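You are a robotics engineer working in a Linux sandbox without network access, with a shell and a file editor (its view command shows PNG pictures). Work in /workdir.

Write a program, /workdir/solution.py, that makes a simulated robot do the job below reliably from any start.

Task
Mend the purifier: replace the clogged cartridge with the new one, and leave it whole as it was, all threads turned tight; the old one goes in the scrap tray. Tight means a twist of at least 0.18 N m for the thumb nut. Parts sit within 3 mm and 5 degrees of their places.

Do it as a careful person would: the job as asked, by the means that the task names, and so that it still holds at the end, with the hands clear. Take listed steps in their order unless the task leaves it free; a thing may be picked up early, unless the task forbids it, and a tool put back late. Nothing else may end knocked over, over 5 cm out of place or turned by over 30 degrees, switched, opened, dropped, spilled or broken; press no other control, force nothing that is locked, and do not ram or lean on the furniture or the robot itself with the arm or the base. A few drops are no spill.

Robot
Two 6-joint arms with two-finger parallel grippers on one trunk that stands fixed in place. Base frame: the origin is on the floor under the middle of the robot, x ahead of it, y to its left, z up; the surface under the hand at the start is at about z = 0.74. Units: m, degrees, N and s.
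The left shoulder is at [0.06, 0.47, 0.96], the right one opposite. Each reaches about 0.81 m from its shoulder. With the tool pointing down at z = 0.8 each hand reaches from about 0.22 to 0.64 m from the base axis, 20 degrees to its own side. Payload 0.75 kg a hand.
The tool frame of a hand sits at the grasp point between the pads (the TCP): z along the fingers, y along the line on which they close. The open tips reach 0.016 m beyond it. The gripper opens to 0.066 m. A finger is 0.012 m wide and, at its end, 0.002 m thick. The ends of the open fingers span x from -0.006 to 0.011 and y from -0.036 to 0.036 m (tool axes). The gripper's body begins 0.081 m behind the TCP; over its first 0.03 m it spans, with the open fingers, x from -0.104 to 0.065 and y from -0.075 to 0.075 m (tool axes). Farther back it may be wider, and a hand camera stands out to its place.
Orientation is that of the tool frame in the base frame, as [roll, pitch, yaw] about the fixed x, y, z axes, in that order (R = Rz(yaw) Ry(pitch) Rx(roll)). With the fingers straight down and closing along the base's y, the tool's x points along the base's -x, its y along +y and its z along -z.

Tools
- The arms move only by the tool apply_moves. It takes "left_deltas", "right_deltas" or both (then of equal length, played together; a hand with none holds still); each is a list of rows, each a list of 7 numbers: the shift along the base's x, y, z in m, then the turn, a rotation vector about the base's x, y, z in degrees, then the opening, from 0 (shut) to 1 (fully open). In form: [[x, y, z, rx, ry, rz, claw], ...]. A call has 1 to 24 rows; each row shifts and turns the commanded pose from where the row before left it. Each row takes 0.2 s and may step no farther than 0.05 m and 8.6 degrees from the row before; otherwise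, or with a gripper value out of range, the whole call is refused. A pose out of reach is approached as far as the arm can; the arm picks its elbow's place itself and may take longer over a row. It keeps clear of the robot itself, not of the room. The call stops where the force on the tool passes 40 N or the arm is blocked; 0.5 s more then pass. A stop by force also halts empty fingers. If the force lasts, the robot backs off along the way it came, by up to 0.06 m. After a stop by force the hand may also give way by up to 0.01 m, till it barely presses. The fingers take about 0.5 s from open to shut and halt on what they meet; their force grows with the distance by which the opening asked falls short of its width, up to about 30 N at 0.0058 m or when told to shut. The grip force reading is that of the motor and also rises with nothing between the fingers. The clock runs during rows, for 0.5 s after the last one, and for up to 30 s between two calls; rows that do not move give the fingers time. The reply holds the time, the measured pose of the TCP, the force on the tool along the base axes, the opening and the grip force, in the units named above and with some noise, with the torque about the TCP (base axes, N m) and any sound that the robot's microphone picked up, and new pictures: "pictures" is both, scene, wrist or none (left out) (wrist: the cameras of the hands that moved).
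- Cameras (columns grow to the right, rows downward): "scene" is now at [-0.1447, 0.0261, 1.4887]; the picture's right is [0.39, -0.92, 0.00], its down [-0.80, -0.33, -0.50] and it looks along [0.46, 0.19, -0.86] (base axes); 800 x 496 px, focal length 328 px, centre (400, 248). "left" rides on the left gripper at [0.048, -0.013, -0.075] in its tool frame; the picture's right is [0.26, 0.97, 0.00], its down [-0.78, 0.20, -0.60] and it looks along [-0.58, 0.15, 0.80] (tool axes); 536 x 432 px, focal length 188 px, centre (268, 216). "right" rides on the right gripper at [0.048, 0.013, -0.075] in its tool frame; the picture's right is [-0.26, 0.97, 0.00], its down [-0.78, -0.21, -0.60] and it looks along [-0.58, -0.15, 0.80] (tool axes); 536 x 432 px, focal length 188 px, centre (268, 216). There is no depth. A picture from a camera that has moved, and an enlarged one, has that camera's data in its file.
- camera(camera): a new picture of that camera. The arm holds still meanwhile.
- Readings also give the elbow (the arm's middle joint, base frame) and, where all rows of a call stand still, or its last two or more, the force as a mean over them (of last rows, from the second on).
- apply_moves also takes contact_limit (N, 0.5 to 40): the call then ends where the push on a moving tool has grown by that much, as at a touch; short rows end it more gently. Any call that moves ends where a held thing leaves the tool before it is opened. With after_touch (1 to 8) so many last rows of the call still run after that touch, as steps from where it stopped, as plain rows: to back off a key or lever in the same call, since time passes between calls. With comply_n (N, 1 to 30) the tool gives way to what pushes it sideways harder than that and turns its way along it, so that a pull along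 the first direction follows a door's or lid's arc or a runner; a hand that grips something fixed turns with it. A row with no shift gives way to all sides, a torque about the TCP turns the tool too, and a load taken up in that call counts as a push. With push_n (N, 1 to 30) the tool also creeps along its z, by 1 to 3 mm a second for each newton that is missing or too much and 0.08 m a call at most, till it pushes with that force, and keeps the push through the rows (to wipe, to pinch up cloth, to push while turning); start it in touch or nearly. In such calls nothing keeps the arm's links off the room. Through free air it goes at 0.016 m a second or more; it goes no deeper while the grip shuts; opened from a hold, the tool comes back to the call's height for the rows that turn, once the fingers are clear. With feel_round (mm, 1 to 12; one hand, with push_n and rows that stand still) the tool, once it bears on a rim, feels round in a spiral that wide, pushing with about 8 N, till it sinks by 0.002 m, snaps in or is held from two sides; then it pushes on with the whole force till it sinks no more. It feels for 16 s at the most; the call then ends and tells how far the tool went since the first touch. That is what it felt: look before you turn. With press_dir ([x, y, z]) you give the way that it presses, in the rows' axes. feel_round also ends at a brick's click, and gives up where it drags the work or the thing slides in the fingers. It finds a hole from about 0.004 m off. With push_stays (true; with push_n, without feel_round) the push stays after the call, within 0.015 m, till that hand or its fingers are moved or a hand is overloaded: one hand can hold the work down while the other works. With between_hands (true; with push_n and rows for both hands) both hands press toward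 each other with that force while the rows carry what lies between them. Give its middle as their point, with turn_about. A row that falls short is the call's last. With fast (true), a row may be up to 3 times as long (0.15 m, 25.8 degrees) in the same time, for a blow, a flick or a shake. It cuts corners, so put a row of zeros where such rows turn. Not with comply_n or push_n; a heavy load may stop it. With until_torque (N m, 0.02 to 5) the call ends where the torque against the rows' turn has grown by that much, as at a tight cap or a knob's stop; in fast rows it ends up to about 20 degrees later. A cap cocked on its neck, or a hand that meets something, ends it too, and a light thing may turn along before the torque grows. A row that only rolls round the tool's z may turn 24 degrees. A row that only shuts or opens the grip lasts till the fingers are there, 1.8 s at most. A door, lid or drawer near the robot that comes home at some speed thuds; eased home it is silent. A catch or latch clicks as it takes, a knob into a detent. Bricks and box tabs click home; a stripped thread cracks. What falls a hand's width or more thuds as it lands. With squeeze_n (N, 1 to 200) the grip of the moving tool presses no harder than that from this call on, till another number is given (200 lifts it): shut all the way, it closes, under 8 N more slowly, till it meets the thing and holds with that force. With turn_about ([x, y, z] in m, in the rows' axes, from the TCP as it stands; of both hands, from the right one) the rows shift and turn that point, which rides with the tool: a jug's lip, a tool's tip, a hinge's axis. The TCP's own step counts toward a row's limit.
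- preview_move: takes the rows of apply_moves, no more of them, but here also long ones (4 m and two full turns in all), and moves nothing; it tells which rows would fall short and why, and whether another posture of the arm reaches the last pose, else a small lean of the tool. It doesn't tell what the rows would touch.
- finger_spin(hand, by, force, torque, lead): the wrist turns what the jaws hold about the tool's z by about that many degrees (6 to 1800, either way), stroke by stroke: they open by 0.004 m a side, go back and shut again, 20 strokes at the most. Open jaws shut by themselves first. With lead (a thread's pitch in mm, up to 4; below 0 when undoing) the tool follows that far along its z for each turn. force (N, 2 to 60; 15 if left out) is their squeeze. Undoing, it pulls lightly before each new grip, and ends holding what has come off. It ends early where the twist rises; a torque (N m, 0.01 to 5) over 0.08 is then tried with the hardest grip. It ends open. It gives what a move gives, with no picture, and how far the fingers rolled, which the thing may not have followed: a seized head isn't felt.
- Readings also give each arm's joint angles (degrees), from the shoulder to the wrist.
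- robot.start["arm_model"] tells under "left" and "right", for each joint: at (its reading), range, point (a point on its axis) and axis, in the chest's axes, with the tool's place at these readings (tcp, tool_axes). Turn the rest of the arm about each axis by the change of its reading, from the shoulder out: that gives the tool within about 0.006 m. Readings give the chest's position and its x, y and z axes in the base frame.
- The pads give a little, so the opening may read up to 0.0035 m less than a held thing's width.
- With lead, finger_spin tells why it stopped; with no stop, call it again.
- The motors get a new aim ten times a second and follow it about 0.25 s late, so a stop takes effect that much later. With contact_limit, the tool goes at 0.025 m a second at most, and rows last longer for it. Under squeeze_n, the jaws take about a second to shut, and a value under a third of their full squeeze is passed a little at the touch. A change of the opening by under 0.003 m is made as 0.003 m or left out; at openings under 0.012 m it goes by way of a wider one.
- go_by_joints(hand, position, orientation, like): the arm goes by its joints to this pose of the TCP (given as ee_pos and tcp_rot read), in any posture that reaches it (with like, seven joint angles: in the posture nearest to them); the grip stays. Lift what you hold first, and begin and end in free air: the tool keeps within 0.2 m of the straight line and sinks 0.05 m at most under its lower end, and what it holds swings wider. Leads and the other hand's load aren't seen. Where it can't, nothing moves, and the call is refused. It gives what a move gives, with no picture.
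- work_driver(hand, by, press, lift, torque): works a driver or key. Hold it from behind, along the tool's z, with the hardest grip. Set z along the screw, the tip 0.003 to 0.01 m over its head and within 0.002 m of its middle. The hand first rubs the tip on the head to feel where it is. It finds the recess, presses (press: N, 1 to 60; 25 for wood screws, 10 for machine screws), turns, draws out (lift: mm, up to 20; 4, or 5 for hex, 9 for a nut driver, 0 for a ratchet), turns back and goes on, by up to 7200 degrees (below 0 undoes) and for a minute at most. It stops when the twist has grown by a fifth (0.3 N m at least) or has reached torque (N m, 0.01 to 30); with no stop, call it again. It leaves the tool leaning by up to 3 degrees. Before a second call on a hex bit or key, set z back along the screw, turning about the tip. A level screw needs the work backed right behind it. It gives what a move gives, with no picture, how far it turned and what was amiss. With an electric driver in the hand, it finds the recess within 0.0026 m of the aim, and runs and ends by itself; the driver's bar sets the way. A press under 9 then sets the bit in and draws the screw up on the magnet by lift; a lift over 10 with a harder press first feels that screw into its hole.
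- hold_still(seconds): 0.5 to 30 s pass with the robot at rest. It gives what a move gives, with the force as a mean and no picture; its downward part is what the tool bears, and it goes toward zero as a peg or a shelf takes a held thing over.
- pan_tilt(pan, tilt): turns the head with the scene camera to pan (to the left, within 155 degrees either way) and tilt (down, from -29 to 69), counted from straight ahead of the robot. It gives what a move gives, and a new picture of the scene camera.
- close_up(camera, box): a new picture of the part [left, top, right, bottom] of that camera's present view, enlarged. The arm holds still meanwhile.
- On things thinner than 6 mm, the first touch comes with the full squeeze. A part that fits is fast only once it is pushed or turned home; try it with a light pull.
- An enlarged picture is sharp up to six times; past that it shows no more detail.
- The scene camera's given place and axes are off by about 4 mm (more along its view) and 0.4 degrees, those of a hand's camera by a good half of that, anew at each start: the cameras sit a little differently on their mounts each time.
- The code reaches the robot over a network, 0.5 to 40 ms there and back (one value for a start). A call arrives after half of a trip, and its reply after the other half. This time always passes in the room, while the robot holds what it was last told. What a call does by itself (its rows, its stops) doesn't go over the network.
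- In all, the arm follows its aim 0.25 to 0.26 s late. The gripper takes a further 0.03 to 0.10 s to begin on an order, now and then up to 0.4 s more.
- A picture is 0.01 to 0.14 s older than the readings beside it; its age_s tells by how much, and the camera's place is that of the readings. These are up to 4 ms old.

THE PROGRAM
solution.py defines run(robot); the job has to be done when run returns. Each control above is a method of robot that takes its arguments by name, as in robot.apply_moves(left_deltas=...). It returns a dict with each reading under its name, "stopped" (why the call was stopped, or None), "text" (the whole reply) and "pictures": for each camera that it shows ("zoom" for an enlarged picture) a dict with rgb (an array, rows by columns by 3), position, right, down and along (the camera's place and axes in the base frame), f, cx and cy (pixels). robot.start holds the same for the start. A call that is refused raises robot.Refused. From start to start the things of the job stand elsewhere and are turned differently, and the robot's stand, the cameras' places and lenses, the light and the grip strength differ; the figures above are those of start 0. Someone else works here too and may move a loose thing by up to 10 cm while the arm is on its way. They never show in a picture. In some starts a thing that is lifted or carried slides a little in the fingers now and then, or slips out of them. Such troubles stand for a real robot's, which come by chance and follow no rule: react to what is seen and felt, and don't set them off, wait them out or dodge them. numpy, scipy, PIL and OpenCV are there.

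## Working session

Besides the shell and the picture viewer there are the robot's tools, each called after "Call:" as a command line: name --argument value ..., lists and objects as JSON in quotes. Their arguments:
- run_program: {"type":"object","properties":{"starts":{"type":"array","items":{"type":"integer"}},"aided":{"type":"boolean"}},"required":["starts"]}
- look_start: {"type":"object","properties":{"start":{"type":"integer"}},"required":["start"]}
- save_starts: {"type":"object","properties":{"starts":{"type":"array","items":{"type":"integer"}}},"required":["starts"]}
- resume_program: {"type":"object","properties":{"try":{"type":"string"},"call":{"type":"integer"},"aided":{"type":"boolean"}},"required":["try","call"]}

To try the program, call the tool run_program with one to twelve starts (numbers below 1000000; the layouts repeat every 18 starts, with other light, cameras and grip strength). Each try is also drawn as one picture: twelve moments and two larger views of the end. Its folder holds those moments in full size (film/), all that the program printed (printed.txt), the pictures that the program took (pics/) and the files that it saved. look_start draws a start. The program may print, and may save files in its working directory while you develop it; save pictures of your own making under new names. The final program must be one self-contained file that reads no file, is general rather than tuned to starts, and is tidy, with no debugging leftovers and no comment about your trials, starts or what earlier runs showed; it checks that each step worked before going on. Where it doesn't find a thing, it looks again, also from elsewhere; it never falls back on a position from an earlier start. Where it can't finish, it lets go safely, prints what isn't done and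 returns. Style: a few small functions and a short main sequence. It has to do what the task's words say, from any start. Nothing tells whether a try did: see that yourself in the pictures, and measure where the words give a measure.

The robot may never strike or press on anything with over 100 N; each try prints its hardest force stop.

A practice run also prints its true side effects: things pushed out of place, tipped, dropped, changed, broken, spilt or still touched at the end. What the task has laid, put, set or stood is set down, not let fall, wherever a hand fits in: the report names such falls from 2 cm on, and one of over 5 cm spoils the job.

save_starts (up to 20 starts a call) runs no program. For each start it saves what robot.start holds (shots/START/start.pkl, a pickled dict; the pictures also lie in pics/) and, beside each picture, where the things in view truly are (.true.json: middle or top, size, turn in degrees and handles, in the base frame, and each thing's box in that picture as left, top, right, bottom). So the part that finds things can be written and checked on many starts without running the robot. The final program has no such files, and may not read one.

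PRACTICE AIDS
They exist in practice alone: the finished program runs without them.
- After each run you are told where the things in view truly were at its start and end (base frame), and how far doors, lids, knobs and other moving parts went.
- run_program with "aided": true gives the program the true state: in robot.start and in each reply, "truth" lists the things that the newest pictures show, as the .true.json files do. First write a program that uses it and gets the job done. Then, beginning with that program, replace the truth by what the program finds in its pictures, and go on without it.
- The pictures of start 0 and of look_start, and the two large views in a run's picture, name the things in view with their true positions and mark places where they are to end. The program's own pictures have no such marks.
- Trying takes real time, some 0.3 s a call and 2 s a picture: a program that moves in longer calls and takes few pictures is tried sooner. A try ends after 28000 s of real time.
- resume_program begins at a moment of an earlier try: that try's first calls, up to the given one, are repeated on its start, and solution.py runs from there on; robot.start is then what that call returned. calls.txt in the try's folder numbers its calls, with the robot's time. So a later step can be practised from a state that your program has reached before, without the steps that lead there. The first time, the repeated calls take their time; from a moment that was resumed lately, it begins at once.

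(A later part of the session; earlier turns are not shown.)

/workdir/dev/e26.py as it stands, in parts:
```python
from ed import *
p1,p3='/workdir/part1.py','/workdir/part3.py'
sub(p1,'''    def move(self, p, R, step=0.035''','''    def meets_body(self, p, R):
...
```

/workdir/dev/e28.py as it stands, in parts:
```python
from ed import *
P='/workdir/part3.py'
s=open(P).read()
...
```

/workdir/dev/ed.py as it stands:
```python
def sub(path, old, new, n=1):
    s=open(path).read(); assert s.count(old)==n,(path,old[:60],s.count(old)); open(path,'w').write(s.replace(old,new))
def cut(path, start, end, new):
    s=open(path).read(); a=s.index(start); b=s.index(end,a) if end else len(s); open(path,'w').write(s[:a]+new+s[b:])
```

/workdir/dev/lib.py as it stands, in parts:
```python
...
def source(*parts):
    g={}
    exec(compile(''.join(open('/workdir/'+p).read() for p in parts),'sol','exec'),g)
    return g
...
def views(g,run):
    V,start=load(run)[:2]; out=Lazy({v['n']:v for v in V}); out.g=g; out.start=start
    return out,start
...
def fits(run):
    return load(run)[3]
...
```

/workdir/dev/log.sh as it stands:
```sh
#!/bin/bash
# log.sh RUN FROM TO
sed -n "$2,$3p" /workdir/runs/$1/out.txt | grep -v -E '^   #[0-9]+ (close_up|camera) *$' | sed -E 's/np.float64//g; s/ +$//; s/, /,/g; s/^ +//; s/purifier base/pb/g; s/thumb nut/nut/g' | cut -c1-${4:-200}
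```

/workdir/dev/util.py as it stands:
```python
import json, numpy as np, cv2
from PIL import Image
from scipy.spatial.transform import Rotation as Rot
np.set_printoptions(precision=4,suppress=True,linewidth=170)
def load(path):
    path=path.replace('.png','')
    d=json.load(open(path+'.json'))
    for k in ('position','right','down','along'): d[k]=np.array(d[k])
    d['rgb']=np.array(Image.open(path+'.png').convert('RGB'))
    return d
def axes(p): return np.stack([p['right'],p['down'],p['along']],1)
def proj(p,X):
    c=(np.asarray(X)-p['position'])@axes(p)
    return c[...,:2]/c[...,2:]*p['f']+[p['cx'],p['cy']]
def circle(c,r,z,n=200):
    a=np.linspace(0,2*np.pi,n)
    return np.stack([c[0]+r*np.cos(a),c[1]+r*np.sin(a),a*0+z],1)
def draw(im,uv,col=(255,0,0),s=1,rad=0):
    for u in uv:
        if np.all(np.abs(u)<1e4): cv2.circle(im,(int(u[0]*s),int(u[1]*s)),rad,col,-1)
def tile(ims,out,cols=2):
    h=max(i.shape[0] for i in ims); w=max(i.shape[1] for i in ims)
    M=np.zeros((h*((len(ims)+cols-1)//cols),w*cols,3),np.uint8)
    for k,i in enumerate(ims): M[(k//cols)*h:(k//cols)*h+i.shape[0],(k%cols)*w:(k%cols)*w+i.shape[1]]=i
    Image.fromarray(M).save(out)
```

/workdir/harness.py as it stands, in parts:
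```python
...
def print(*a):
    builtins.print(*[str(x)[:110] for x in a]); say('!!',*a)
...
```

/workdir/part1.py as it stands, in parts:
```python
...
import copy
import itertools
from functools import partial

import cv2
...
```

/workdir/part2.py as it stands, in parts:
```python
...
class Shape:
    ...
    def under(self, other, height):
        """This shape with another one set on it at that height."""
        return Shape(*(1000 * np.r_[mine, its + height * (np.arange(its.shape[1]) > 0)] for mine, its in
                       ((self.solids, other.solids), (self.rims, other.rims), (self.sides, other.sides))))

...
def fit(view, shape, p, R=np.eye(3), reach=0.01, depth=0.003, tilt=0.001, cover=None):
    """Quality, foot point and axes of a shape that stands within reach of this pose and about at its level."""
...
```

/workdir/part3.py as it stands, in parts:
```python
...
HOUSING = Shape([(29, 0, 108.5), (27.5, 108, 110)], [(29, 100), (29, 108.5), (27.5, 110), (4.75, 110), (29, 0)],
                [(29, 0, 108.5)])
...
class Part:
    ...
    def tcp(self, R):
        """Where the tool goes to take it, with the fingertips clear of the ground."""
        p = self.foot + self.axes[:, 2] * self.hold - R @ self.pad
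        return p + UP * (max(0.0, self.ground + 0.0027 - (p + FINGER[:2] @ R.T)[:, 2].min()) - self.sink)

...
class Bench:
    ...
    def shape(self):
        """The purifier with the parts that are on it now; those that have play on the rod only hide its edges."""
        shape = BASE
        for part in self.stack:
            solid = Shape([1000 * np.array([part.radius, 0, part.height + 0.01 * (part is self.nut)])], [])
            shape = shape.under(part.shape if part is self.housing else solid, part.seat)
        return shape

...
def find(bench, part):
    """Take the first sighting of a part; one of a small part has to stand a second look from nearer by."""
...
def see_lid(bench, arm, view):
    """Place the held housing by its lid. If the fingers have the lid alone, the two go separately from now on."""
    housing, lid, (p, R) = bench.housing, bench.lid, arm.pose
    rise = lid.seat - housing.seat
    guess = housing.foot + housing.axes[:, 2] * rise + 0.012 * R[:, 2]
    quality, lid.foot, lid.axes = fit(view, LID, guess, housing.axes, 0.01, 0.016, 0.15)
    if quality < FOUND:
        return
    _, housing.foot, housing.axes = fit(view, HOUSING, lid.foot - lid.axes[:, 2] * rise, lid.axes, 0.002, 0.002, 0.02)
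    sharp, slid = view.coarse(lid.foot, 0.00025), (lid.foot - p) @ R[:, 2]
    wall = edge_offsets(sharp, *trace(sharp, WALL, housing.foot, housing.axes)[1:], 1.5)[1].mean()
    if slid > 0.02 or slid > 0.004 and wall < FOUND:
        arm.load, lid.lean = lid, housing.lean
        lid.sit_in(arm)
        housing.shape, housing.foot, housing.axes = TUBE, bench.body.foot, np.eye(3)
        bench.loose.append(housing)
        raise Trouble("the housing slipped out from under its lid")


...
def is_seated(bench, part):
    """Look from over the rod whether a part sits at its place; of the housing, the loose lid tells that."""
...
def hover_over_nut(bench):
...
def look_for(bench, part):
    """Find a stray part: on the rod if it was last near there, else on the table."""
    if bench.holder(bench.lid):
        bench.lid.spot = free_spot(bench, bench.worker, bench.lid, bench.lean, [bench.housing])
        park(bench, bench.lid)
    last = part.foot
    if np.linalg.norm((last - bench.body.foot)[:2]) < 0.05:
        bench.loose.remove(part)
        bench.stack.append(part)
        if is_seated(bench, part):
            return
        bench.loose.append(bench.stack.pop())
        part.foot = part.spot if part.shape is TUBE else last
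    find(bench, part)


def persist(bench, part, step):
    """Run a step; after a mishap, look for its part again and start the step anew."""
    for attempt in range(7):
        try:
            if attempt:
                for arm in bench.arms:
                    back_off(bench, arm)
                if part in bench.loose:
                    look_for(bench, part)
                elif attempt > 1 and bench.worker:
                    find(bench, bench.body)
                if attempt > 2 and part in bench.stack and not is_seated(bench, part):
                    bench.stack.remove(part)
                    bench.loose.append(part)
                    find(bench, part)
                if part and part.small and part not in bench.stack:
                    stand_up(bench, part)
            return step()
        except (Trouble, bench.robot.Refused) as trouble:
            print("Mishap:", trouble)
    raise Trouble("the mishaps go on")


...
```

```bash
cd /workdir && n=$(grep -n "from under" runs/029_start30/out.txt | head -1| cut -d: -f1); dev/log.sh 029_start30 $((n-32)) $((n+45)) 170; grep -n "free_spot (" runs/029_start30/out.txt
```

```text
#205 t=288.7 l p=[271.6,137.7,92.4] F=[-0.4,-0.2,7.5] Mz=0.03 j4=108.2 j7=-0.3 w=0.056
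< lower (-0.2,[270.0,140.0,0.0],[1.8,-0.1,92.7])
#206 t=289.6 l p=[271.5,137.6,92.4] F=[-0.5,0.5,3.2] Mz=0.03 j4=108.2 j7=-0.2 w=0.056
#207 t=290.6 l p=[271.6,137.5,92.3] F=[0.2,0.3,1.5] Mz=0.03 j4=108.2 j7=-0.2 w=0.0659 {'squeeze_n': 200}
#208 t=292.7 l p=[270.7,138.3,137.6] F=[-0.8,0.0,-2.8] Mz=-0.03 j4=105.8 j7=-0.5 w=0.0659
fit@209 q=0.75 moved=[0.2,-0.1,-0.1] at=[270.4,139.5,-0.3] axis=[-1.6,-1.1,1000.0]
> pick  left housing
#210 t=293.6 l p=[270.8,138.1,137.9] F=[0.4,-0.4,-2.4] Mz=-0.04 j4=105.7 j7=-0.5 w=0.0659 {'squeeze_n': 200}
#211 t=295.1 l p=[271.8,137.2,193.9] F=[0.4,0.0,-2.2] Mz=0.02 j4=100.7 j7=-0.4 w=0.0659
fit@212 q=0.74 moved=[0.2,0.6,-0.1] at=[270.6,140.0,-0.4] axis=[-3.3,-3.7,1000.0]
#213 t=296.8 l p=[272.4,136.7,125.5] F=[1.1,-1.1,1.4] Mz=0.02 j4=106.2 j7=0.2 w=0.0659
fit@214 q=0.77 moved=[-0.2,-0.2,-0.2] at=[270.4,139.8,-0.6] axis=[-3.3,-3.5,1000.0]
#215 t=298.2 l p=[272.2,135.6,109.5] F=[0.8,-0.7,1.8] Mz=0.0 j4=107.2 j7=-0.2 w=0.0659
#216 t=299.6 l p=[271.7,136.4,97.5] F=[0.0,-0.7,1.3] Mz=-0.02 j4=108.0 j7=-0.2 w=0.0659
#217 t=300.5 l p=[272.1,136.2,94.1] F=[0.7,-1.1,2.1] Mz=-0.02 j4=108.0 j7=-0.2 w=0.0659
#218 t=301.4 l p=[271.1,137.8,92.2] F=[0.7,-0.3,0.8] Mz=-0.01 j4=108.3 j7=0.1 w=0.0659
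#219 t=302.4 l p=[270.4,138.5,92.6] F=[-2.9,3.3,1.0] Mz=0.02 j4=108.2 j7=0.1 w=0.0659
#220 t=303.3 l p=[271.4,136.6,92.8] F=[-1.2,3.4,1.2] Mz=-0.05 j4=108.1 j7=0.1 w=0.0659
#221 t=304.8 l p=[271.5,136.9,114.2] F=[1.1,-1.0,-2.6] Mz=-0.02 j4=107.0 j7=0.1 w=0.0659
> take  left housing
#222 t=306.3 l p=[272.4,135.9,115.5] F=[1.5,-3.5,0.3] Mz=0.0 j4=107.0 j7=0.1 w=0.0563 {'squeeze_n': 200}
< take ([4.6,0.3,94.0],[-4.1,-3.3,-1000.0])
#223 t=307.8 l p=[271.2,136.8,143.7] F=[0.3,-0.1,-3.6] Mz=0.0 j4=105.2 j7=0.0 w=0.0563
> thread  housing
> over_rod
#224 t=309.7 l p=[271.0,137.5,258.0] F=[0.4,-1.1,-4.0] Mz=0.03 j4=92.3 j7=-0.1 w=0.0563
#225 t=310.5 l p=[271.5,137.0,258.1] F=[1.6,-2.8,0.8] Mz=0.06 j4=92.3 j7=-0.1 w=0.0563 {'position': [0.2741271401922048,0.13019436619067043,1.0058824293333912],'like': [5
#226 t=312.6 l p=[360.0,22.6,257.0] F=[-4.8,8.1,-3.4] Mz=-0.01 j4=37.5 j7=14.5 w=0.0563
!! Mishap: the housing slipped out from under its lid
> back_off  left
#228 t=315.9 l p=[356.8,27.1,305.9] F=[0.4,-1.1,-1.4] Mz=0.02 j4=12.6 j7=14.5 w=0.0563
> back_off  right
> look_for  housing
> free_spot  left lid
< free_spot (array([0.48,0.19,0.74]),(0.0))
> set_down  left
#229 t=317.1 l p=[357.0,27.1,302.0] F=[1.4,-1.6,-0.1] Mz=-0.04 j4=15.2 j7=14.6 w=0.0563 {'position': [0.3556240525410824,0.01955372300053578,1.0553701705508967],'like': [
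#230 t=319.7 l p=[483.0,190.6,185.9] F=[0.5,-1.6,1.1] Mz=-0.01 j4=67.7 j7=-0.2 w=0.0563
#231 t=321.6 l p=[501.2,178.1,109.5] F=[-3.4,2.5,38.6] Mz=0.02 j4=74.7 j7=-0.1 w=0.0563
< see_held ('lid',[2.8,0.2,20.8],[0.3,1.3,-1000.0],'q',[(0.3),(0.28)])
#233 t=324.7 l p=[509.7,172.1,105.3] F=[-5.5,2.9,34.8] Mz=0.02 j4=75.3 j7=-0.2 w=0.056  stopped in row 11 (left hand): the force on the tool passed its limit at 40 N  [('
!! Mishap: the left arm was stopped: stopped in row 11 (left hand): the force on the tool passed its limit at 40 N (the readings are from after the stop); the commanded p
> back_off  left
#234 t=326.8 l p=[507.7,172.9,149.2] F=[0.6,-0.7,-3.5] Mz=-0.01 j4=72.0 j7=0.0 w=0.056    [('stops so far','1,the hardest at 40 N')]
> back_off  right
> look_for  housing
> free_spot  left lid
< free_spot (array([0.48,0.19,0.74]),(0.0))
> set_down  left
#235 t=328.8 l p=[506.1,174.0,179.9] F=[0.0,-0.4,-4.5] Mz=-0.01 j4=68.4 j7=-0.1 w=0.056    [('stops so far','1,the hardest at 40 N')]
#236 t=329.5 l p=[506.4,174.5,179.9] F=[-0.8,1.6,-0.7] Mz=0.0 j4=68.4 j7=-0.1 w=0.056 {'position': [0.5106815623321574,0.16490066467444495,0.9307922560928468],'like': [35
#237 t=331.0 l p=[482.5,189.0,181.3] F=[3.1,-2.0,-3.6] Mz=0.02 j4=67.9 j7=-0.2 w=0.056    [('stops so far','1,the hardest at 40 N')]
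#238 t=333.0 l p=[499.0,178.1,95.0] F=[7.2,-4.7,24.1] Mz=-0.02 j4=75.0 j7=0.1 w=0.056    [('stops so far','1,the hardest at 40 N')]
< see_held ('lid',[2.8,0.2,20.8],[0.3,1.3,-1000.0],'q',[(0.24),(0.2)])
#240 t=336.1 l p=[483.0,187.5,35.7] F=[-1.3,0.5,6.4] Mz=0.04 j4=77.2 j7=0.1 w=0.056    [('stops so far','1,the hardest at 40 N')]
#241 t=337.0 l p=[483.0,187.4,35.7] F=[0.1,0.4,6.7] Mz=0.02 j4=77.2 j7=0.0 w=0.056    [('stops so far','1,the hardest at 40 N')]
#242 t=337.9 l p=[483.0,187.4,35.6] F=[-0.2,-0.6,6.9] Mz=0.0 j4=77.2 j7=0.0 w=0.056    [('stops so far','1,the hardest at 40 N')]
#243 t=338.8 l p=[483.0,187.4,35.6] F=[-0.5,-0.4,6.7] Mz=-0.01 j4=77.2 j7=0.0 w=0.056    [('stops so far','1,the hardest at 40 N')]
> lower left
< lower (14.8,[480.0,190.0,0.0],[2.8,0.2,20.8])
#244 t=339.8 l p=[482.6,187.7,35.7] F=[0.3,0.0,3.5] Mz=0.03 j4=77.1 j7=0.0 w=0.056    [('stops so far','1,the hardest at 40 N')]
#245 t=340.7 l p=[482.7,187.6,35.7] F=[0.5,-0.1,1.0] Mz=0.01 j4=77.2 j7=0.0 w=0.0659 {'squeeze_n': 200}   [('stops so far','1,the hardest at 40 N')]
#246 t=342.4 l p=[482.5,187.4,78.8] F=[-0.3,-0.9,-3.2] Mz=-0.02 j4=76.0 j7=0.0 w=0.0659    [('stops so far','1,the hardest at 40 N')]
fit@247 q=0.17 moved=[-1.1,2.0,1.5] at=[479.8,191.1,16.3] axis=[-0.0,-0.0,1000.0]
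!! Mishap: the lid does not stand where it was put
> back_off  left
#248 t=344.3 l p=[482.0,187.8,127.8] F=[0.3,-0.7,-1.4] Mz=-0.02 j4=73.2 j7=-0.1 w=0.0659    [('stops so far','1,the hardest at 40 N')]
> back_off  right
> look_for  housing
> is_seated  housing
#249 t=345.8 l p=[481.3,188.0,182.7] F=[0.3,-0.6,-3.6] Mz=-0.02 j4=68.1 j7=-0.3 w=0.0659    [('stops so far','1,the hardest at 40 N')]
127:< free_spot (array([0.31, 0.37, 0.74]), np.float64(0.0))
129:< free_spot (array([0.27, 0.14, 0.74]), np.float64(0.0))
131:< free_spot (array([0.31, 0.29, 0.74]), np.float64(0.0))
350:< free_spot (array([0.48, 0.19, 0.74]), np.float64(0.0))
364:< free_spot (array([0.48, 0.19, 0.74]), np.float64(0.0))
```

```bash
cd /workdir && n=$(grep -n "> pick  left housing" runs/029_start29/out.txt | head -1| cut -d: -f1); dev/log.sh 029_start29 $((n)) $((n+48)) 170; echo; n=$(grep -n "slipped" runs/029_start23/out.txt | head -1| cut -d: -f1); dev/log.sh 029_start23 $((n-12)) $((n+75)) 170
```

```text
> pick  left housing
#188 t=260.5 l p=[489.0,329.1,66.9] F=[3.9,-1.7,-2.6] Mz=0.02 j4=93.7 j7=-1.7 w=0.066 {'squeeze_n': 200}
#189 t=262.5 l p=[486.4,329.4,181.1] F=[0.3,-0.4,-3.1] Mz=0.02 j4=86.9 j7=-1.9 w=0.066
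#190 t=263.2 l p=[486.4,329.4,181.5] F=[1.6,-0.9,0.6] Mz=-0.03 j4=86.9 j7=-1.9 w=0.066 {'position': [0.4915934022622356,0.3195047974633892,0.9297274454091923],'like': [20
#191 t=266.3 l p=[359.1,30.4,214.1] F=[-4.0,6.0,-1.8] Mz=0.01 j4=52.5 j7=27.9 w=0.066
fit@192 q=0.77 moved=[-1.5,0.6,-0.2] at=[356.9,32.5,0.4] axis=[2.3,2.7,1000.0]
#193 t=268.1 l p=[359.7,31.0,148.1] F=[0.5,-1.2,1.9] Mz=-0.01 j4=62.2 j7=28.4 w=0.066
fit@194 q=0.81 moved=[0.2,-0.6,0.3] at=[357.4,32.2,0.7] axis=[1.1,2.6,1000.0]
#195 t=269.6 l p=[360.7,29.1,134.5] F=[0.6,-0.6,2.0] Mz=0.03 j4=62.9 j7=27.9 w=0.066
#196 t=270.9 l p=[360.5,30.8,121.0] F=[0.3,-1.4,2.0] Mz=-0.01 j4=64.6 j7=27.9 w=0.066
#197 t=271.9 l p=[360.9,30.8,117.7] F=[1.3,-0.7,1.8] Mz=0.01 j4=64.8 j7=27.9 w=0.066
#198 t=272.8 l p=[358.8,32.2,114.8] F=[0.1,-2.8,0.8] Mz=-0.04 j4=65.3 j7=27.7 w=0.066
#199 t=273.7 l p=[358.9,32.6,115.2] F=[-1.3,1.7,0.6] Mz=0.03 j4=65.2 j7=27.6 w=0.066
#200 t=274.6 l p=[361.0,31.1,116.6] F=[-4.6,5.5,0.8] Mz=0.04 j4=64.4 j7=27.5 w=0.066
#201 t=276.1 l p=[360.3,33.1,132.3] F=[0.4,-0.8,-3.5] Mz=-0.01 j4=62.9 j7=27.3 w=0.066
> take  left housing
#202 t=277.5 l p=[359.3,32.1,133.1] F=[0.4,-0.9,-0.6] Mz=0.05 j4=62.8 j7=27.4 w=0.0571 {'squeeze_n': 200}
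< take ([0.4,-0.4,88.4],[15.6,4.8,-999.9])
#203 t=281.6 l p=[360.5,33.2,262.3] F=[-5.0,6.8,-3.7] Mz=0.0 j4=42.2 j7=28.1 w=0.0571
> set_down  left
#204 t=282.4 l p=[360.2,33.7,263.0] F=[-4.2,6.6,-3.5] Mz=0.0 j4=42.1 j7=28.1 w=0.0571 {'position': [0.3550985028072622,0.022628006133562167,1.0121199745238543],'like': [5
#205 t=284.5 l p=[271.4,149.0,254.9] F=[2.5,-4.8,0.3] Mz=0.01 j4=95.5 j7=-2.0 w=0.0571
#206 t=286.4 l p=[270.9,149.9,129.5] F=[0.2,-0.4,1.5] Mz=0.03 j4=108.8 j7=-1.8 w=0.0571
< see_held ('housing',[0.2,-1.2,109.3],[15.7,13.2,-999.8],'q',[(0.81),(0.8),(0.8),(0.8)])
#208 t=291.1 l p=[269.5,149.7,117.7] F=[-1.6,3.2,-1.0] Mz=0.03 j4=108.9 j7=-0.9 w=0.0571     cpu=3.6
#209 t=292.0 l p=[270.5,148.1,117.5] F=[-2.1,3.0,-0.1] Mz=0.01 j4=108.8 j7=-0.9 w=0.0571
#210 t=292.9 l p=[270.8,148.1,117.6] F=[-2.1,1.7,-1.1] Mz=0.02 j4=108.8 j7=-0.9 w=0.0571
#211 t=293.8 l p=[270.9,148.0,117.7] F=[-1.7,1.9,-2.4] Mz=0.06 j4=108.8 j7=-0.9 w=0.0571
> lower left
#212 t=294.7 l p=[270.8,148.2,115.1] F=[-1.1,2.5,-0.3] Mz=0.03 j4=108.7 j7=-1.5 w=0.0571
#213 t=295.6 l p=[271.1,147.7,113.7] F=[0.1,-0.5,1.1] Mz=0.01 j4=108.7 j7=-1.5 w=0.0571
#214 t=296.5 l p=[271.3,146.9,111.4] F=[0.0,-0.9,0.9] Mz=-0.01 j4=108.8 j7=-1.5 w=0.0571
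#215 t=297.4 l p=[271.7,146.6,109.7] F=[0.8,-0.8,5.7] Mz=0.01 j4=108.9 j7=-1.5 w=0.0571
#216 t=298.4 l p=[271.8,146.6,109.7] F=[-0.4,0.6,10.6] Mz=0.04 j4=108.9 j7=-1.5 w=0.0571
< lower (0.4,[270.0,150.0,0.0],[0.2,-1.2,109.3])
#217 t=299.3 l p=[271.8,146.5,109.8] F=[-1.3,2.8,2.7] Mz=0.01 j4=108.9 j7=-1.5 w=0.0571
#218 t=300.2 l p=[272.6,145.3,109.7] F=[0.9,-1.4,0.5] Mz=0.01 j4=108.9 j7=-1.4 w=0.066 {'squeeze_n': 200}
#219 t=302.3 l p=[273.1,144.8,154.9] F=[-0.3,0.4,-2.8] Mz=-0.04 j4=105.7 j7=-1.9 w=0.066
fit@220 q=0.75 moved=[-0.0,1.0,0.2] at=[271.1,148.6,0.6] axis=[-1.3,0.6,1000.0]
> pick  left housing
#221 t=303.1 l p=[273.2,144.6,155.2] F=[-0.1,1.0,-3.5] Mz=-0.01 j4=105.6 j7=-1.9 w=0.066 {'squeeze_n': 200}
#222 t=304.7 l p=[272.3,147.3,195.9] F=[0.3,-0.5,-2.1] Mz=-0.01 j4=102.3 j7=-2.0 w=0.066
fit@223 q=0.78 moved=[-0.1,0.0,-0.1] at=[271.0,148.6,0.5] axis=[-1.2,-0.5,1000.0]
#224 t=306.3 l p=[273.3,145.1,127.6] F=[0.1,0.0,1.9] Mz=0.02 j4=107.8 j7=-1.7 w=0.066

fit@196 q=0.77 moved=[0.2,1.1,-0.4] at=[364.8,124.8,-0.0] axis=[-1.6,0.5,1000.0]
#197 t=281.3 l p=[364.8,121.1,149.9] F=[0.2,-1.2,1.3] Mz=0.03 j4=86.2 j7=-15.7 w=0.066
fit@198 q=0.74 moved=[-0.2,-0.6,0.3] at=[364.4,124.3,0.3] axis=[-0.7,1.3,1000.0]
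#199 t=282.8 l p=[365.9,120.2,132.2] F=[1.7,-0.1,2.0] Mz=0.05 j4=87.3 j7=-15.7 w=0.066
#200 t=284.0 l p=[366.0,122.0,120.6] F=[-0.7,-0.8,1.6] Mz=0.02 j4=88.2 j7=-15.7 w=0.066
#201 t=284.9 l p=[365.6,122.2,116.9] F=[-0.2,-0.7,2.2] Mz=-0.03 j4=88.6 j7=-15.7 w=0.066
> take  left housing
#202 t=286.3 l p=[365.6,122.2,116.1] F=[-1.8,2.0,4.2] Mz=-0.03 j4=88.7 j7=-15.7 w=0.057 {'squeeze_n': 200}
< take ([2.5,0.3,93.8],[0.5,-3.0,-1000.0])
#203 t=288.6 l p=[365.3,122.8,178.4] F=[0.6,-0.3,-2.9] Mz=0.04 j4=83.5 j7=-16.0 w=0.0  stopped in row 9 (left hand): the held thing left the tool; the commanded pose is n
!! Mishap: the housing slipped out of the fingers
> back_off  left
#204 t=289.5 l p=[365.3,122.9,178.8] F=[-1.7,1.0,-1.1] Mz=0.03 j4=83.5 j7=-16.0 w=0.0
#205 t=290.7 l p=[365.4,123.0,178.8] F=[0.3,0.1,0.5] Mz=0.03 j4=83.5 j7=-16.0 w=0.066 {'squeeze_n': 200}
#206 t=292.8 l p=[365.2,123.4,225.2] F=[0.0,-1.0,-1.9] Mz=-0.04 j4=77.6 j7=-16.2 w=0.066
> back_off  right
> pick  left housing
#207 t=293.6 l p=[365.3,123.3,225.5] F=[0.8,-0.9,-2.5] Mz=0.01 j4=77.6 j7=-16.2 w=0.066 {'squeeze_n': 200}
#208 t=294.9 l p=[365.9,122.4,214.4] F=[0.7,-0.1,2.6] Mz=0.0 j4=79.3 j7=-16.1 w=0.066
#209 t=295.6 l p=[365.7,122.9,214.4] F=[0.2,0.2,-1.2] Mz=-0.01 j4=79.3 j7=-16.1 w=0.066 {'position': [0.3680421144848613,0.12243637154414305,0.9646136200895195],'like': [
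fit@210 q=0.76 moved=[0.3,0.4,-0.0] at=[364.6,124.9,0.3] axis=[-2.3,-3.9,1000.0]
#211 t=297.5 l p=[365.2,122.7,148.3] F=[0.3,-0.3,0.7] Mz=-0.05 j4=86.7 j7=-15.9 w=0.066
fit@212 q=0.74 moved=[-0.0,-0.2,0.2] at=[364.3,124.2,0.5] axis=[-2.0,-3.0,1000.0]
#213 t=299.0 l p=[366.5,121.2,132.4] F=[0.5,-0.7,0.9] Mz=-0.02 j4=87.4 j7=-15.8 w=0.066
#214 t=300.2 l p=[366.1,121.6,120.2] F=[0.2,-0.3,1.4] Mz=0.0 j4=88.5 j7=-15.7 w=0.066
#215 t=301.1 l p=[364.8,121.4,115.3] F=[-1.0,1.5,0.8] Mz=0.02 j4=88.5 j7=-15.6 w=0.066
#216 t=302.1 l p=[364.7,121.3,115.0] F=[-0.4,1.1,1.0] Mz=-0.01 j4=88.5 j7=-15.6 w=0.066
#217 t=303.0 l p=[364.9,121.2,115.7] F=[-2.2,3.3,-1.0] Mz=0.01 j4=88.3 j7=-15.5 w=0.066
#218 t=304.5 l p=[364.9,120.7,135.4] F=[0.2,0.5,-2.9] Mz=-0.01 j4=86.8 j7=-15.5 w=0.066
> take  left housing
#219 t=306.0 l p=[364.9,120.9,136.2] F=[-0.2,-1.0,0.2] Mz=-0.02 j4=86.8 j7=-15.5 w=0.0573 {'squeeze_n': 200}
< take ([2.3,0.2,91.7],[7.3,-1.8,-1000.0])
#220 t=307.3 l p=[365.2,121.2,168.8] F=[0.7,-0.5,-3.0] Mz=0.0 j4=84.2 j7=-15.7 w=0.0  stopped in row 5 (left hand): the held thing left the tool; the commanded pose is no
!! Mishap: the housing slipped out of the fingers
> back_off  left
#221 t=308.3 l p=[364.8,121.7,169.0] F=[-1.5,2.2,-0.6] Mz=-0.01 j4=84.2 j7=-15.7 w=0.0
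#222 t=309.4 l p=[364.9,121.4,169.1] F=[-1.1,2.5,-0.5] Mz=-0.02 j4=84.2 j7=-15.8 w=0.066 {'squeeze_n': 200}
#223 t=311.6 l p=[363.1,123.4,217.0] F=[1.1,-1.0,-2.0] Mz=-0.02 j4=79.2 j7=-15.9 w=0.066
> back_off  right
> find  purifier
#224 t=312.3 l p=[363.9,122.6,216.9] F=[2.0,-2.5,1.3] Mz=-0.01 j4=79.3 j7=-15.9 w=0.066 {'position': [0.365197822638798,0.12347605746456794,0.9671547395334987],'like': [4
#225 t=314.0 l p=[351.1,138.4,310.5] F=[0.6,0.1,-2.5] Mz=-0.04 j4=70.1 j7=-1.2 w=0.066
fit@227 q=0.84 moved=[0.2,0.5,-6.3] at=[365.2,125.5,-0.3] axis=[-9.6,3.5,999.9]
< find (array([0.3652,0.1255,0.7397]),array([-0.0096, 0.0035, 0.9999]),False,[])
> pick  left housing
#231 t=316.7 l p=[351.1,138.4,311.6] F=[0.5,-0.4,-1.7] Mz=0.03 j4=70.0 j7=-1.2 w=0.066 {'squeeze_n': 200}    cpu=1.7
#232 t=317.4 l p=[351.6,137.6,311.6] F=[3.1,-3.1,1.7] Mz=0.01 j4=70.1 j7=-1.2 w=0.066 {'position': [0.35202063464116423,0.1402921855425354,1.061361472118173],'like': [49.
#233 t=319.2 l p=[366.1,124.0,217.9] F=[0.7,-0.9,2.0] Mz=-0.04 j4=79.1 j7=-15.8 w=0.066
fit@234 q=0.77 moved=[-0.5,-0.7,0.3] at=[364.7,124.7,0.0] axis=[-5.5,-1.9,1000.0]
#235 t=321.0 l p=[365.2,123.6,146.4] F=[0.1,-0.8,2.1] Mz=-0.05 j4=87.1 j7=-15.8 w=0.066
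fit@236 q=0.76 moved=[0.2,-0.3,0.3] at=[364.1,124.2,0.3] axis=[-3.8,-1.9,1000.0]
#237 t=322.6 l p=[364.9,120.3,131.0] F=[0.3,0.4,1.5] Mz=0.0 j4=87.6 j7=-15.7 w=0.066
#238 t=323.7 l p=[365.0,119.9,121.0] F=[0.9,-0.1,0.6] Mz=0.0 j4=88.3 j7=-15.7 w=0.066
#239 t=324.7 l p=[364.1,120.8,117.0] F=[-0.3,-1.4,2.0] Mz=0.01 j4=88.8 j7=-15.7 w=0.066
#240 t=325.6 l p=[364.8,121.7,116.0] F=[0.1,-0.6,0.8] Mz=0.01 j4=88.9 j7=-15.8 w=0.066
> take  left housing
#241 t=327.0 l p=[364.9,121.8,115.7] F=[-0.8,0.8,4.1] Mz=0.01 j4=88.9 j7=-15.8 w=0.057 {'squeeze_n': 200}
< take ([2.5,-0.0,93.4],[0.3,0.5,-1000.0])
#242 t=331.2 l p=[365.7,122.6,243.7] F=[1.5,-0.5,-3.5] Mz=0.02 j4=74.7 j7=-15.9 w=0.057
> set_down  left
#243 t=332.5 l p=[365.6,122.8,255.8] F=[1.0,-0.7,-2.9] Mz=-0.03 j4=72.7 j7=-16.1 w=0.057
#244 t=333.3 l p=[366.0,122.5,254.8] F=[2.9,-2.8,1.2] Mz=0.0 j4=72.9 j7=-16.1 w=0.057 {'position': [0.36716741155195154,0.12361182822679245,1.0060188694074834],'like': [4
#245 t=335.4 l p=[261.7,227.4,261.7] F=[2.8,-3.2,0.6] Mz=-0.01 j4=109.7 j7=-0.6 w=0.057
#246 t=337.4 l p=[260.5,229.5,130.8] F=[0.5,-0.2,0.7] Mz=0.0 j4=124.9 j7=-1.0 w=0.057
< see_held ('housing',[1.0,-0.4,93.1],[8.1,6.2,-999.9],'q',[(0.72),(0.7),(0.7),(0.7)])
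#248 t=342.0 l p=[260.6,228.3,104.0] F=[0.6,0.1,-0.1] Mz=0.0 j4=126.3 j7=-0.2 w=0.057     cpu=3.2
#249 t=343.0 l p=[260.0,229.7,102.8] F=[-1.3,1.9,-0.9] Mz=0.01 j4=126.4 j7=-0.2 w=0.057
#250 t=343.9 l p=[260.5,228.8,102.9] F=[-0.6,1.7,0.0] Mz=0.04 j4=126.4 j7=-0.3 w=0.057
#251 t=344.8 l p=[260.6,228.8,102.9] F=[-0.7,1.8,0.3] Mz=0.03 j4=126.3 j7=-0.3 w=0.057
> lower left
#252 t=345.8 l p=[261.0,229.9,98.7] F=[-1.5,1.9,0.0] Mz=0.06 j4=126.3 j7=-0.4 w=0.057
#253 t=346.7 l p=[261.4,229.0,97.4] F=[0.1,1.0,0.4] Mz=0.02 j4=126.3 j7=-0.4 w=0.057
#254 t=347.6 l p=[262.4,227.8,95.2] F=[0.5,-0.1,-0.1] Mz=-0.01 j4=126.3 j7=-0.4 w=0.057
#255 t=348.6 l p=[262.6,227.4,93.6] F=[-0.4,1.4,8.0] Mz=-0.02 j4=126.3 j7=-0.6 w=0.057
< lower (0.5,[260.0,230.0,0.0],[1.0,-0.4,93.1])
#256 t=349.5 l p=[262.8,227.4,93.6] F=[-2.8,2.8,3.0] Mz=-0.03 j4=126.3 j7=-0.9 w=0.057
```

```bash
cd /workdir && for s in 21 27 28; do n=$(grep -n "from under" runs/029_start$s/out.txt | head -1| cut -d: -f1); dev/log.sh 029_start$s $((n)) $((n+190)) 150 | grep -v "^#" | head -48; echo; done
```

```text
!! Mishap: the housing slipped out from under its lid
> back_off  left
> back_off  right
> look_for  housing
> free_spot  left lid
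< free_spot (array([0.46,0.27,0.74]),(0.0))
> set_down  left
< see_held ('lid',[3.0,0.2,22.3],[-15.0,-5.0,-999.9],'q',[(0.79),(0.79)])
> lower left
< lower (1.6,[460.0,270.0,0.0],[3.0,0.2,22.3])
fit@242 q=0.71 moved=[-0.1,0.0,-0.2] at=[459.0,270.2,1.4] axis=[-0.2,-0.2,1000.0]
> is_seated  housing
fit@246 q=0.55 moved=[1.0,0.2,-0.2] at=[337.5,33.2,0.1] axis=[-1.6,-0.6,1000.0]
fit@247 q=0.29 moved=[-0.9,-0.3,-0.2] at=[336.4,32.8,21.9] axis=[1.0,-2.0,1000.0]
> find  housing
fit@251 q=0.73 moved=[1.0,0.7,-7.4] at=[261.0,150.7,-1.4] axis=[-0.0,-0.6,1000.0]
< find (array([0.261 ,0.1507,0.7386]),array([-0.    ,-0.0006, 1.    ]),False,[])
> pick  left housing
fit@257 q=0.70 moved=[-0.1,-0.1,0.7] at=[260.9,150.6,-0.7] axis=[-0.1,0.1,1000.0]
fit@260 q=0.63 moved=[0.0,-0.1,-0.3] at=[260.9,150.4,-1.0] axis=[-0.4,-0.4,1000.0]
> take  left housing
< take ([3.3,0.2,93.5],[0.5,-2.0,-1000.0])
> thread  housing
> over_rod
< see_held ('housing',[2.5,0.2,93.0],[3.7,-3.0,-1000.0],'q',[(0.65),(0.65)])
fit@271 q=0.93 moved=[0.1,0.4,0.4] at=[337.3,33.5,0.5] axis=[-0.2,-0.1,1000.0]
fit@273 q=0.93 moved=[0.0,0.2,-0.2] at=[337.3,33.6,0.2] axis=[-0.4,-0.1,1000.0]
fit@275 q=0.93 moved=[0.1,-0.5,-0.1] at=[337.3,33.1,0.1] axis=[-0.4,0.0,1000.0]
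< over_rod ([-0.4,0.5,53.4],[('pb',[0.335,0.028,0.811],-55.0,0),('new cartridge',[0.32,0.219,0.78],138.0,0),('nut',[0.476,0.187,0.747],-140.0,0)])
> lower left
< lower (-0.3,[337.3,33.1,22.1],[2.5,0.2,93.0])
> is_seated  housing
fit@297 q=0.72 moved=[0.1,0.2,-0.5] at=[337.4,33.3,-0.4] axis=[-1.6,-6.2,1000.0]
fit@298 q=0.59 moved=[0.2,0.1,-1.0] at=[337.4,32.6,20.6] axis=[-1.2,-1.5,1000.0]
> pick  left lid
fit@303 q=0.71 moved=[0.0,-0.2,-0.1] at=[459.0,270.0,1.2] axis=[-0.7,-0.3,1000.0]
fit@305 q=0.72 moved=[0.1,0.0,0.2] at=[459.1,270.0,1.4] axis=[-0.7,-0.5,1000.0]
> take  left lid
< take ([3.6,0.0,22.8],[-0.9,-0.3,-1000.0])
> thread  lid
> over_rod
< see_held ('lid',[3.7,0.2,22.5],[-3.0,-6.3,-1000.0],'q',[(0.78),(0.79)])
fit@318 q=0.82 moved=[0.0,1.0,0.7] at=[337.3,33.4,0.3] axis=[-0.7,-6.4,1000.0]
fit@320 q=0.85 moved=[0.2,0.6,-0.1] at=[337.4,33.2,0.2] axis=[-1.9,-5.3,1000.0]
fit@322 q=0.85 moved=[-0.2,0.6,0.2] at=[336.9,33.1,0.4] axis=[-0.8,-5.5,1000.0]
< over_rod ([0.3,-0.4,150.4],[('pb',[0.335,0.028,0.811],-55.0,0),('new cartridge',[0.32,0.219,0.78],138.0,0),('nut',[0.476,0.187,0.747],-140.0,0)])
> lower left
< lower (0.6,[336.8,32.4,116.4],[3.7,0.2,22.5])

!! Mishap: the housing slipped out from under its lid
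> back_off  left
> back_off  right
> look_for  housing
> free_spot  right lid
< free_spot (array([ 0.41,-0.53, 0.74]),(0.0))
> set_down  right
< see_held ('lid',[3.4,0.1,29.6],[-10.7,-5.0,-999.9],'q',[(0.78),(0.78)])
> lower right
< lower (-0.4,[410.0,-530.0,0.0],[3.4,0.1,29.6])
fit@242 q=0.74 moved=[-0.3,-0.2,0.4] at=[410.0,-530.6,0.1] axis=[0.2,0.4,1000.0]
> is_seated  housing
fit@246 q=0.50 moved=[0.5,0.0,-0.2] at=[437.8,-128.9,1.1] axis=[-0.3,-0.0,1000.0]
fit@247 q=0.29 moved=[0.3,-1.4,-0.5] at=[438.0,-130.3,22.6] axis=[1.5,0.4,1000.0]
> find  housing
fit@251 q=0.75 moved=[0.3,-2.0,-7.5] at=[320.3,-282.0,-1.5] axis=[-0.1,0.7,1000.0]
< find (array([ 0.3203,-0.282 , 0.7385]),array([-0.0001, 0.0007, 1.    ]),False,[])
> pick  right housing
fit@257 q=0.75 moved=[-0.5,1.0,0.4] at=[319.9,-281.0,-1.1] axis=[-0.4,0.5,1000.0]
fit@259 q=0.60 moved=[-0.2,0.5,0.4] at=[319.7,-280.5,-0.7] axis=[-0.1,0.7,1000.0]
> take  right housing
< take ([2.8,0.3,94.0],[10.5,-3.4,-999.9])
> thread  housing
> over_rod
< see_held ('housing',[2.1,0.2,93.3],[13.6,-0.2,-999.9],'q',[(0.62),(0.61)])
fit@272 q=0.75 moved=[-0.6,-0.4,-0.1] at=[437.1,-129.3,1.0] axis=[-0.2,0.1,1000.0]
fit@274 q=0.75 moved=[0.5,-0.0,0.1] at=[437.6,-129.4,1.2] axis=[-0.4,0.0,1000.0]
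fit@276 q=0.82 moved=[-0.0,0.7,0.0] at=[437.5,-128.7,1.2] axis=[-0.8,-0.1,1000.0]
< over_rod ([-0.7,0.3,53.9],[('pb',[0.426,-0.132,0.811],-138.0,0),('new cartridge',[0.428,0.143,0.78],-37.0,0),('nut',[0.317,-0.547,0.747],56.0,0)])
> lower right
< lower (-0.2,[437.4,-128.7,23.2],[2.1,0.2,93.3])
> is_seated  housing
fit@297 q=0.61 moved=[0.2,-0.3,-1.0] at=[437.6,-129.0,0.2] axis=[0.9,-6.3,1000.0]
fit@298 q=0.59 moved=[0.1,-0.2,-0.6] at=[437.8,-129.9,21.6] axis=[-0.1,0.0,1000.0]
> pick  right lid
fit@303 q=0.72 moved=[0.1,-0.4,0.1] at=[410.1,-530.9,0.2] axis=[-0.3,0.8,1000.0]
fit@305 q=0.76 moved=[-0.1,0.5,-0.1] at=[410.0,-530.4,0.1] axis=[-0.0,1.0,1000.0]
> take  right lid
< take ([2.7,-0.0,22.2],[0.6,0.4,-1000.0])
> thread  lid
> over_rod
< see_held ('lid',[2.6,0.1,26.7],[-6.9,-10.8,-999.9],'q',[(0.81),(0.8)])
fit@316 q=0.74 moved=[0.1,1.0,0.7] at=[437.8,-128.8,0.9] axis=[-0.0,-4.9,1000.0]
fit@318 q=0.74 moved=[-0.3,0.3,0.1] at=[437.5,-129.2,1.0] axis=[1.3,-5.7,1000.0]
fit@320 q=0.76 moved=[0.2,1.0,-0.2] at=[437.9,-128.8,0.8] axis=[0.2,-6.4,1000.0]
< over_rod ([0.5,0.0,148.8],[('pb',[0.426,-0.132,0.811],-138.0,0),('new cartridge',[0.428,0.143,0.78],-37.0,0),('nut',[0.317,-0.547,0.747],56.0,0)])
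> lower right
< lower (0.9,[437.9,-129.7,116.8],[2.6,0.1,26.7])

!! Mishap: the housing slipped out from under its lid
> back_off  left
> back_off  right
> look_for  housing
> free_spot  left lid
< free_spot (array([0.48,0.36,0.74]),(0.0))
> set_down  left
< see_held ('lid',[1.9,0.1,23.2],[-7.1,-2.5,-1000.0],'q',[(0.78),(0.78)])
> lower left
< lower (1.2,[480.0,360.0,0.0],[1.9,0.1,23.2])
fit@242 q=0.71 moved=[0.1,0.0,-0.1] at=[480.0,359.8,1.1] axis=[-0.1,-0.2,1000.0]
> is_seated  housing
fit@246 q=0.50 moved=[0.5,0.8,-0.3] at=[477.3,129.9,1.5] axis=[3.9,1.8,1000.0]
fit@247 q=0.24 moved=[-1.9,0.3,-1.4] at=[475.9,130.4,22.0] axis=[0.9,2.2,1000.0]
> find  housing
fit@251 q=0.76 moved=[0.9,0.9,-7.0] at=[320.9,130.9,-1.0] axis=[-0.9,-0.7,1000.0]
< find (array([0.3209,0.1309,0.739 ]),array([-0.0009,-0.0007, 1.    ]),False,[])
> pick  left housing
fit@257 q=0.73 moved=[-0.5,-0.5,0.9] at=[320.3,130.5,-0.1] axis=[-0.9,-0.3,1000.0]
fit@259 q=0.60 moved=[0.1,-0.2,0.0] at=[320.4,130.2,-0.0] axis=[-0.9,-0.4,1000.0]
> take  left housing
< take ([1.9,0.1,92.9],[4.0,-0.9,-1000.0])
> thread  housing
> over_rod
< see_held ('housing',[0.8,-0.3,92.4],[9.6,2.8,-1000.0],'q',[(0.6),(0.59)])
fit@270 q=0.85 moved=[-0.6,-0.1,-0.2] at=[477.2,130.0,1.2] axis=[-0.1,-0.2,1000.0]
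fit@272 q=0.84 moved=[0.0,0.1,-0.2] at=[477.2,130.1,1.1] axis=[0.0,-0.1,1000.0]
fit@274 q=0.80 moved=[0.2,-0.5,0.0] at=[477.3,129.6,1.1] axis=[-0.3,-0.3,1000.0]
< over_rod ([1.1,0.4,53.7],[('pb',[0.474,0.122,0.811],-113.0,0),('new cartridge',[0.386,0.312,0.78],-8.0,0),('nut',[0.258,0.301,0.747],137.0,0)])
> lower left
< lower (-0.2,[477.3,129.6,23.1],[0.8,-0.3,92.4])
> is_seated  housing
fit@297 q=0.65 moved=[-0.0,0.2,-0.6] at=[477.3,129.8,0.5] axis=[-4.6,-4.6,1000.0]
fit@298 q=0.58 moved=[-0.4,-0.1,-0.5] at=[476.3,129.1,22.0] axis=[2.5,1.0,1000.0]
> pick  left lid
fit@303 q=0.72 moved=[-0.1,0.1,-0.2] at=[479.9,359.9,1.0] axis=[-0.7,-0.4,1000.0]
fit@305 q=0.72 moved=[0.3,-0.0,0.2] at=[480.2,359.9,1.2] axis=[-0.5,-0.6,1000.0]
> take  left lid
< take ([3.0,-0.0,24.0],[-1.1,0.3,-1000.0])
> thread  lid
> over_rod
< see_held ('lid',[2.7,0.1,23.7],[-3.0,-0.9,-1000.0],'q',[(0.79),(0.78)])
fit@315 q=0.70 moved=[0.8,0.6,0.7] at=[477.4,129.8,1.2] axis=[-4.8,-5.1,1000.0]
fit@317 q=0.71 moved=[0.4,0.9,0.2] at=[477.3,130.0,1.4] axis=[-4.0,-5.4,1000.0]
fit@319 q=0.74 moved=[0.4,0.4,-0.1] at=[477.2,129.7,1.2] axis=[-4.4,-4.9,1000.0]
< over_rod ([0.3,0.2,149.4],[('pb',[0.474,0.122,0.811],-113.0,0),('new cartridge',[0.386,0.312,0.78],-8.0,0),('nut',[0.258,0.301,0.747],137.0,0)])
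> lower left
< lower (0.6,[476.6,129.1,117.2],[2.7,0.1,23.7])
```

```bash
cd /workdir/dev && cat > e29.py <<'EOF'
from ed import *
P='/workdir/part3.py'
sub(P,"shape.under(part.shape if part is self.housing else solid, part.seat)","shape.under(HOUSING if part.shape is HOUSING else solid, part.seat)")
sub(P,"if slid > 0.02 or slid","if slid > 0.025 or slid")
sub(P,'''        if is_seated(bench, part):
            return
        bench.loose.append(bench.stack.pop())
''','''        with suppress(Trouble):
            if is_seated(bench, part):
                return
        bench.loose.append(bench.stack.pop())
''')
cut(P,'''                if part in bench.loose:
                    look_for''','''                if part and part.small and''','''                if attempt > 1 and bench.worker and part not in bench.loose:
                    find(bench, bench.body)
                if attempt > 2 and part in bench.stack:
                    bench.stack.remove(part)
                    bench.loose.append(part)
                if part in bench.loose:
                    look_for(bench, part)
''')
sub('/workdir/part1.py',"import itertools\n","import itertools\nfrom contextlib import suppress\n")
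EOF
python e29.py
cat > t4.py <<'EOF'
from lib import *
g=source('part1.py','part2.py','part3.py')
UP=g['UP']
def kind(f):
    for k in ('CARTRIDGE','RING','BLOCK','BRIM','NUT'):
        if np.shape(f['shape'][1])==g[k].rims.shape and np.allclose(f['shape'][1],g[k].rims): return k
NEXT={'CARTRIDGE':(0.030,'RING',0.090),'RING':(0.090,'BLOCK',0.098),'BLOCK':(0.098,'BRIM',0.022),'BRIM':(0.022,'NUT',0.139)}
for run in sys.argv[1:]:
    V,start=views(g,run); F=fits(run); out=[]
    for a,f in zip(F,F[1:]):
        k=kind(f)
        if k in NEXT and f['args']==(0.004,0.003,0.003) and a['args'][0]==0.025 and a['n']==f['n']-1:
            s0,k2,s1=NEXT[k]; p=f['p']+UP*(s1-s0); o=[]
            for n in (a['n'],f['n']):
                q,foot,_=g['fit'](V[n],g[k2],p,np.eye(3),0.004,0.003,0.003); o.append('%.2f/%+.1f'%(q,1000*(foot-p)[2]))
            out.append(f"{k[:4]} {f['out'][0]:.2f}/{1000*(f['out'][1]-f['p'])[2]:+.1f} no-{k2[:4]} "+' '.join(o))
    print(run,' | '.join(out),flush=True)
EOF
python t4.py 027_start152 027_start167 027_start172 027_start174 027_start179 027_start191 > t2a.txt & python t4.py 027_start201 027_start202 027_start203 027_start204 027_start205 > t2b.txt; wait; cat t2a.txt t2b.txt
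```

```text
027_start152 CART 0.75/+0.1 no-RING 0.57/+15.4 0.56/+15.9 | RING 0.78/-0.5 no-BLOC 0.33/+0.0 0.32/-0.4 | BLOC 0.80/-0.8 no-BRIM 0.15/+2.1 0.13/+1.1 | BRIM 0.69/+0.1 no-NUT 0.16/-0.5 0.16/-0.8
027_start167 CART 0.75/+1.2 no-RING 0.57/+17.0 0.49/+16.9 | RING 0.82/-0.2 no-BLOC 0.33/-0.9 0.30/-0.6 | BLOC 0.83/+0.0 no-BRIM 0.19/-2.3 0.15/-2.3 | BRIM 0.65/-0.0 no-NUT 0.17/-0.7 0.18/-1.1
027_start172 CART 0.79/+1.4 no-RING 0.52/+16.9 0.49/+17.1 | RING 0.82/-0.3 no-BLOC 0.32/-2.2 0.28/+0.3 | BLOC 0.90/-0.0 no-BRIM 0.16/+0.5 0.15/+0.2 | BRIM 0.68/-0.0 no-NUT 0.15/-0.6 0.18/+0.3
027_start174 CART 0.79/+1.2 no-RING 0.35/+11.4 0.31/+10.7 | RING 0.84/-0.1 no-BLOC 0.37/+0.1 0.34/+0.1 | BLOC 0.89/-0.1 no-BRIM 0.23/-3.5 0.18/-3.3 | BRIM 0.70/-0.0 no-NUT 0.34/+1.3 0.32/-0.2
027_start179 CART 0.74/+1.2 no-RING 0.28/+8.4 0.27/+9.4 | RING 0.78/-0.0 no-BLOC 0.35/-1.7 0.29/+0.4 | BLOC 0.83/-0.4 no-BRIM 0.16/-3.2 0.15/-3.2 | BRIM 0.69/+0.0 no-NUT 0.25/-0.7 0.24/-1.3
027_start191 CART 0.72/+1.6 no-RING 0.47/+16.0 0.46/+16.8 | RING 0.79/-0.2 no-BLOC 0.38/-1.0 0.37/-0.6 | BLOC 0.85/-0.3 no-BRIM 0.21/-2.8 0.19/-2.8 | BRIM 0.70/+0.0 no-NUT 0.34/-2.3 0.34/-2.8
027_start201 CART 0.79/+1.3 no-RING 0.56/+16.9 0.52/+16.8 | RING 0.78/-0.1 no-BLOC 0.38/-0.6 0.37/-0.2 | BLOC 0.90/+0.1 no-BRIM 0.27/+1.3 0.21/+2.2 | BRIM 0.73/-0.0 no-NUT 0.26/-0.6 0.26/-0.7
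027_start202 CART 0.74/+1.5 no-RING 0.54/+15.6 0.47/+14.9 | RING 0.79/+0.2 no-BLOC 0.25/+0.7 0.20/+0.1 | BLOC 0.87/-0.2 no-BRIM 0.13/-0.7 0.11/-1.1 | BRIM 0.67/+0.0 no-NUT 0.19/-1.8 0.17/-1.6
027_start203 CART 0.69/+1.2 no-RING 0.32/+12.7 0.24/+8.3 | RING 0.76/-0.2 no-BLOC 0.31/-1.1 0.26/-3.4 | BLOC 0.80/-0.7 no-BRIM 0.14/-0.5 0.14/-1.5 | BRIM 0.60/-0.0 no-NUT 0.13/-1.1 0.14/-0.8
027_start204 CART 0.80/+1.3 no-RING 0.37/+3.4 0.28/+8.5 | RING 0.83/+0.1 no-BLOC 0.39/-0.1 0.32/-1.7 | BLOC 0.81/-0.2 no-BRIM 0.25/-0.9 0.22/-2.2 | BRIM 0.78/+0.1 no-NUT 0.44/-1.5 0.37/-2.1
027_start205 CART 0.68/+1.2 no-RING 0.42/+15.1 0.33/+13.5 | RING 0.79/-0.9 no-BLOC 0.32/-0.7 0.27/+0.7 | BLOC 0.83/-0.7 no-BRIM 0.13/-0.2 0.16/-1.4 | BRIM 0.63/-0.2 no-NUT 0.15/-0.4 0.17/-0.0
```

```bash
cd /workdir/dev && cat > t5.py <<'EOF'
from lib import *
import re
g=source('part1.py','part2.py','part3.py')
UP=g['UP']
for run in sys.argv[1:]:
    V,start=views(g,run); F={f['n']:f for f in fits(run)}; out=[]
    txt=open(f'../runs/{run}/out.txt').read()
    for m in re.finditer(r'> hover_over_nut.*?fit@(\d+)',txt,re.S):
        n=int(m.group(1)); f=F[n]; w=V[n]
        T=[t for t in w.truth if t['name']=='thumb nut']
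        if not T: continue
        lift=T[0]['centre'][2]-0.879
        p=f['out'][1]+(f['out'][2][:,2]-UP)*0.13+UP*(0.132+lift)
        q,foot,_=g['fit'](w,g['NUT'],p,np.eye(3),0.004,0.003,0.003); out.append('lift %.0f q=%.2f/%+.1f h=%.0f'%(1000*lift,q,1000*(foot-p)[2],1000*(w.tcp[2]-0.74)))
    print(run,' | '.join(out),flush=True)
EOF
python t5.py 027_start152 027_start167 027_start172 027_start174 027_start179 027_start191 029_start21 029_start23 > t2a.txt & python t5.py 027_start201 027_start202 027_start203 027_start204 027_start205 029_start27 029_start28 029_start29 > t2b.txt; wait; cat t2a.txt t2b.txt
```

```text
027_start152 lift 0 q=0.54/+1.1 h=204
027_start167 lift 0 q=0.64/+0.5 h=203
027_start172 lift 0 q=0.58/+0.5 h=204
027_start174 lift 0 q=0.64/+0.5 h=201
027_start179 lift 0 q=0.63/+0.9 h=204
027_start191 lift 0 q=0.54/+1.2 h=200
029_start21 lift 0 q=0.61/-0.1 h=202
029_start23 lift 0 q=0.58/+0.8 h=204
027_start201 lift 0 q=0.67/+0.4 h=203
027_start202 lift 0 q=0.57/-0.5 h=203
027_start203 lift 0 q=0.57/+0.6 h=202
027_start204 lift 0 q=0.61/+0.7 h=202
027_start205 lift 0 q=0.55/+0.6 h=202
029_start27 lift 0 q=0.59/+1.3 h=204
029_start28 lift 0 q=0.58/+0.6 h=206
029_start29 lift 0 q=0.61/-0.5 h=203
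```

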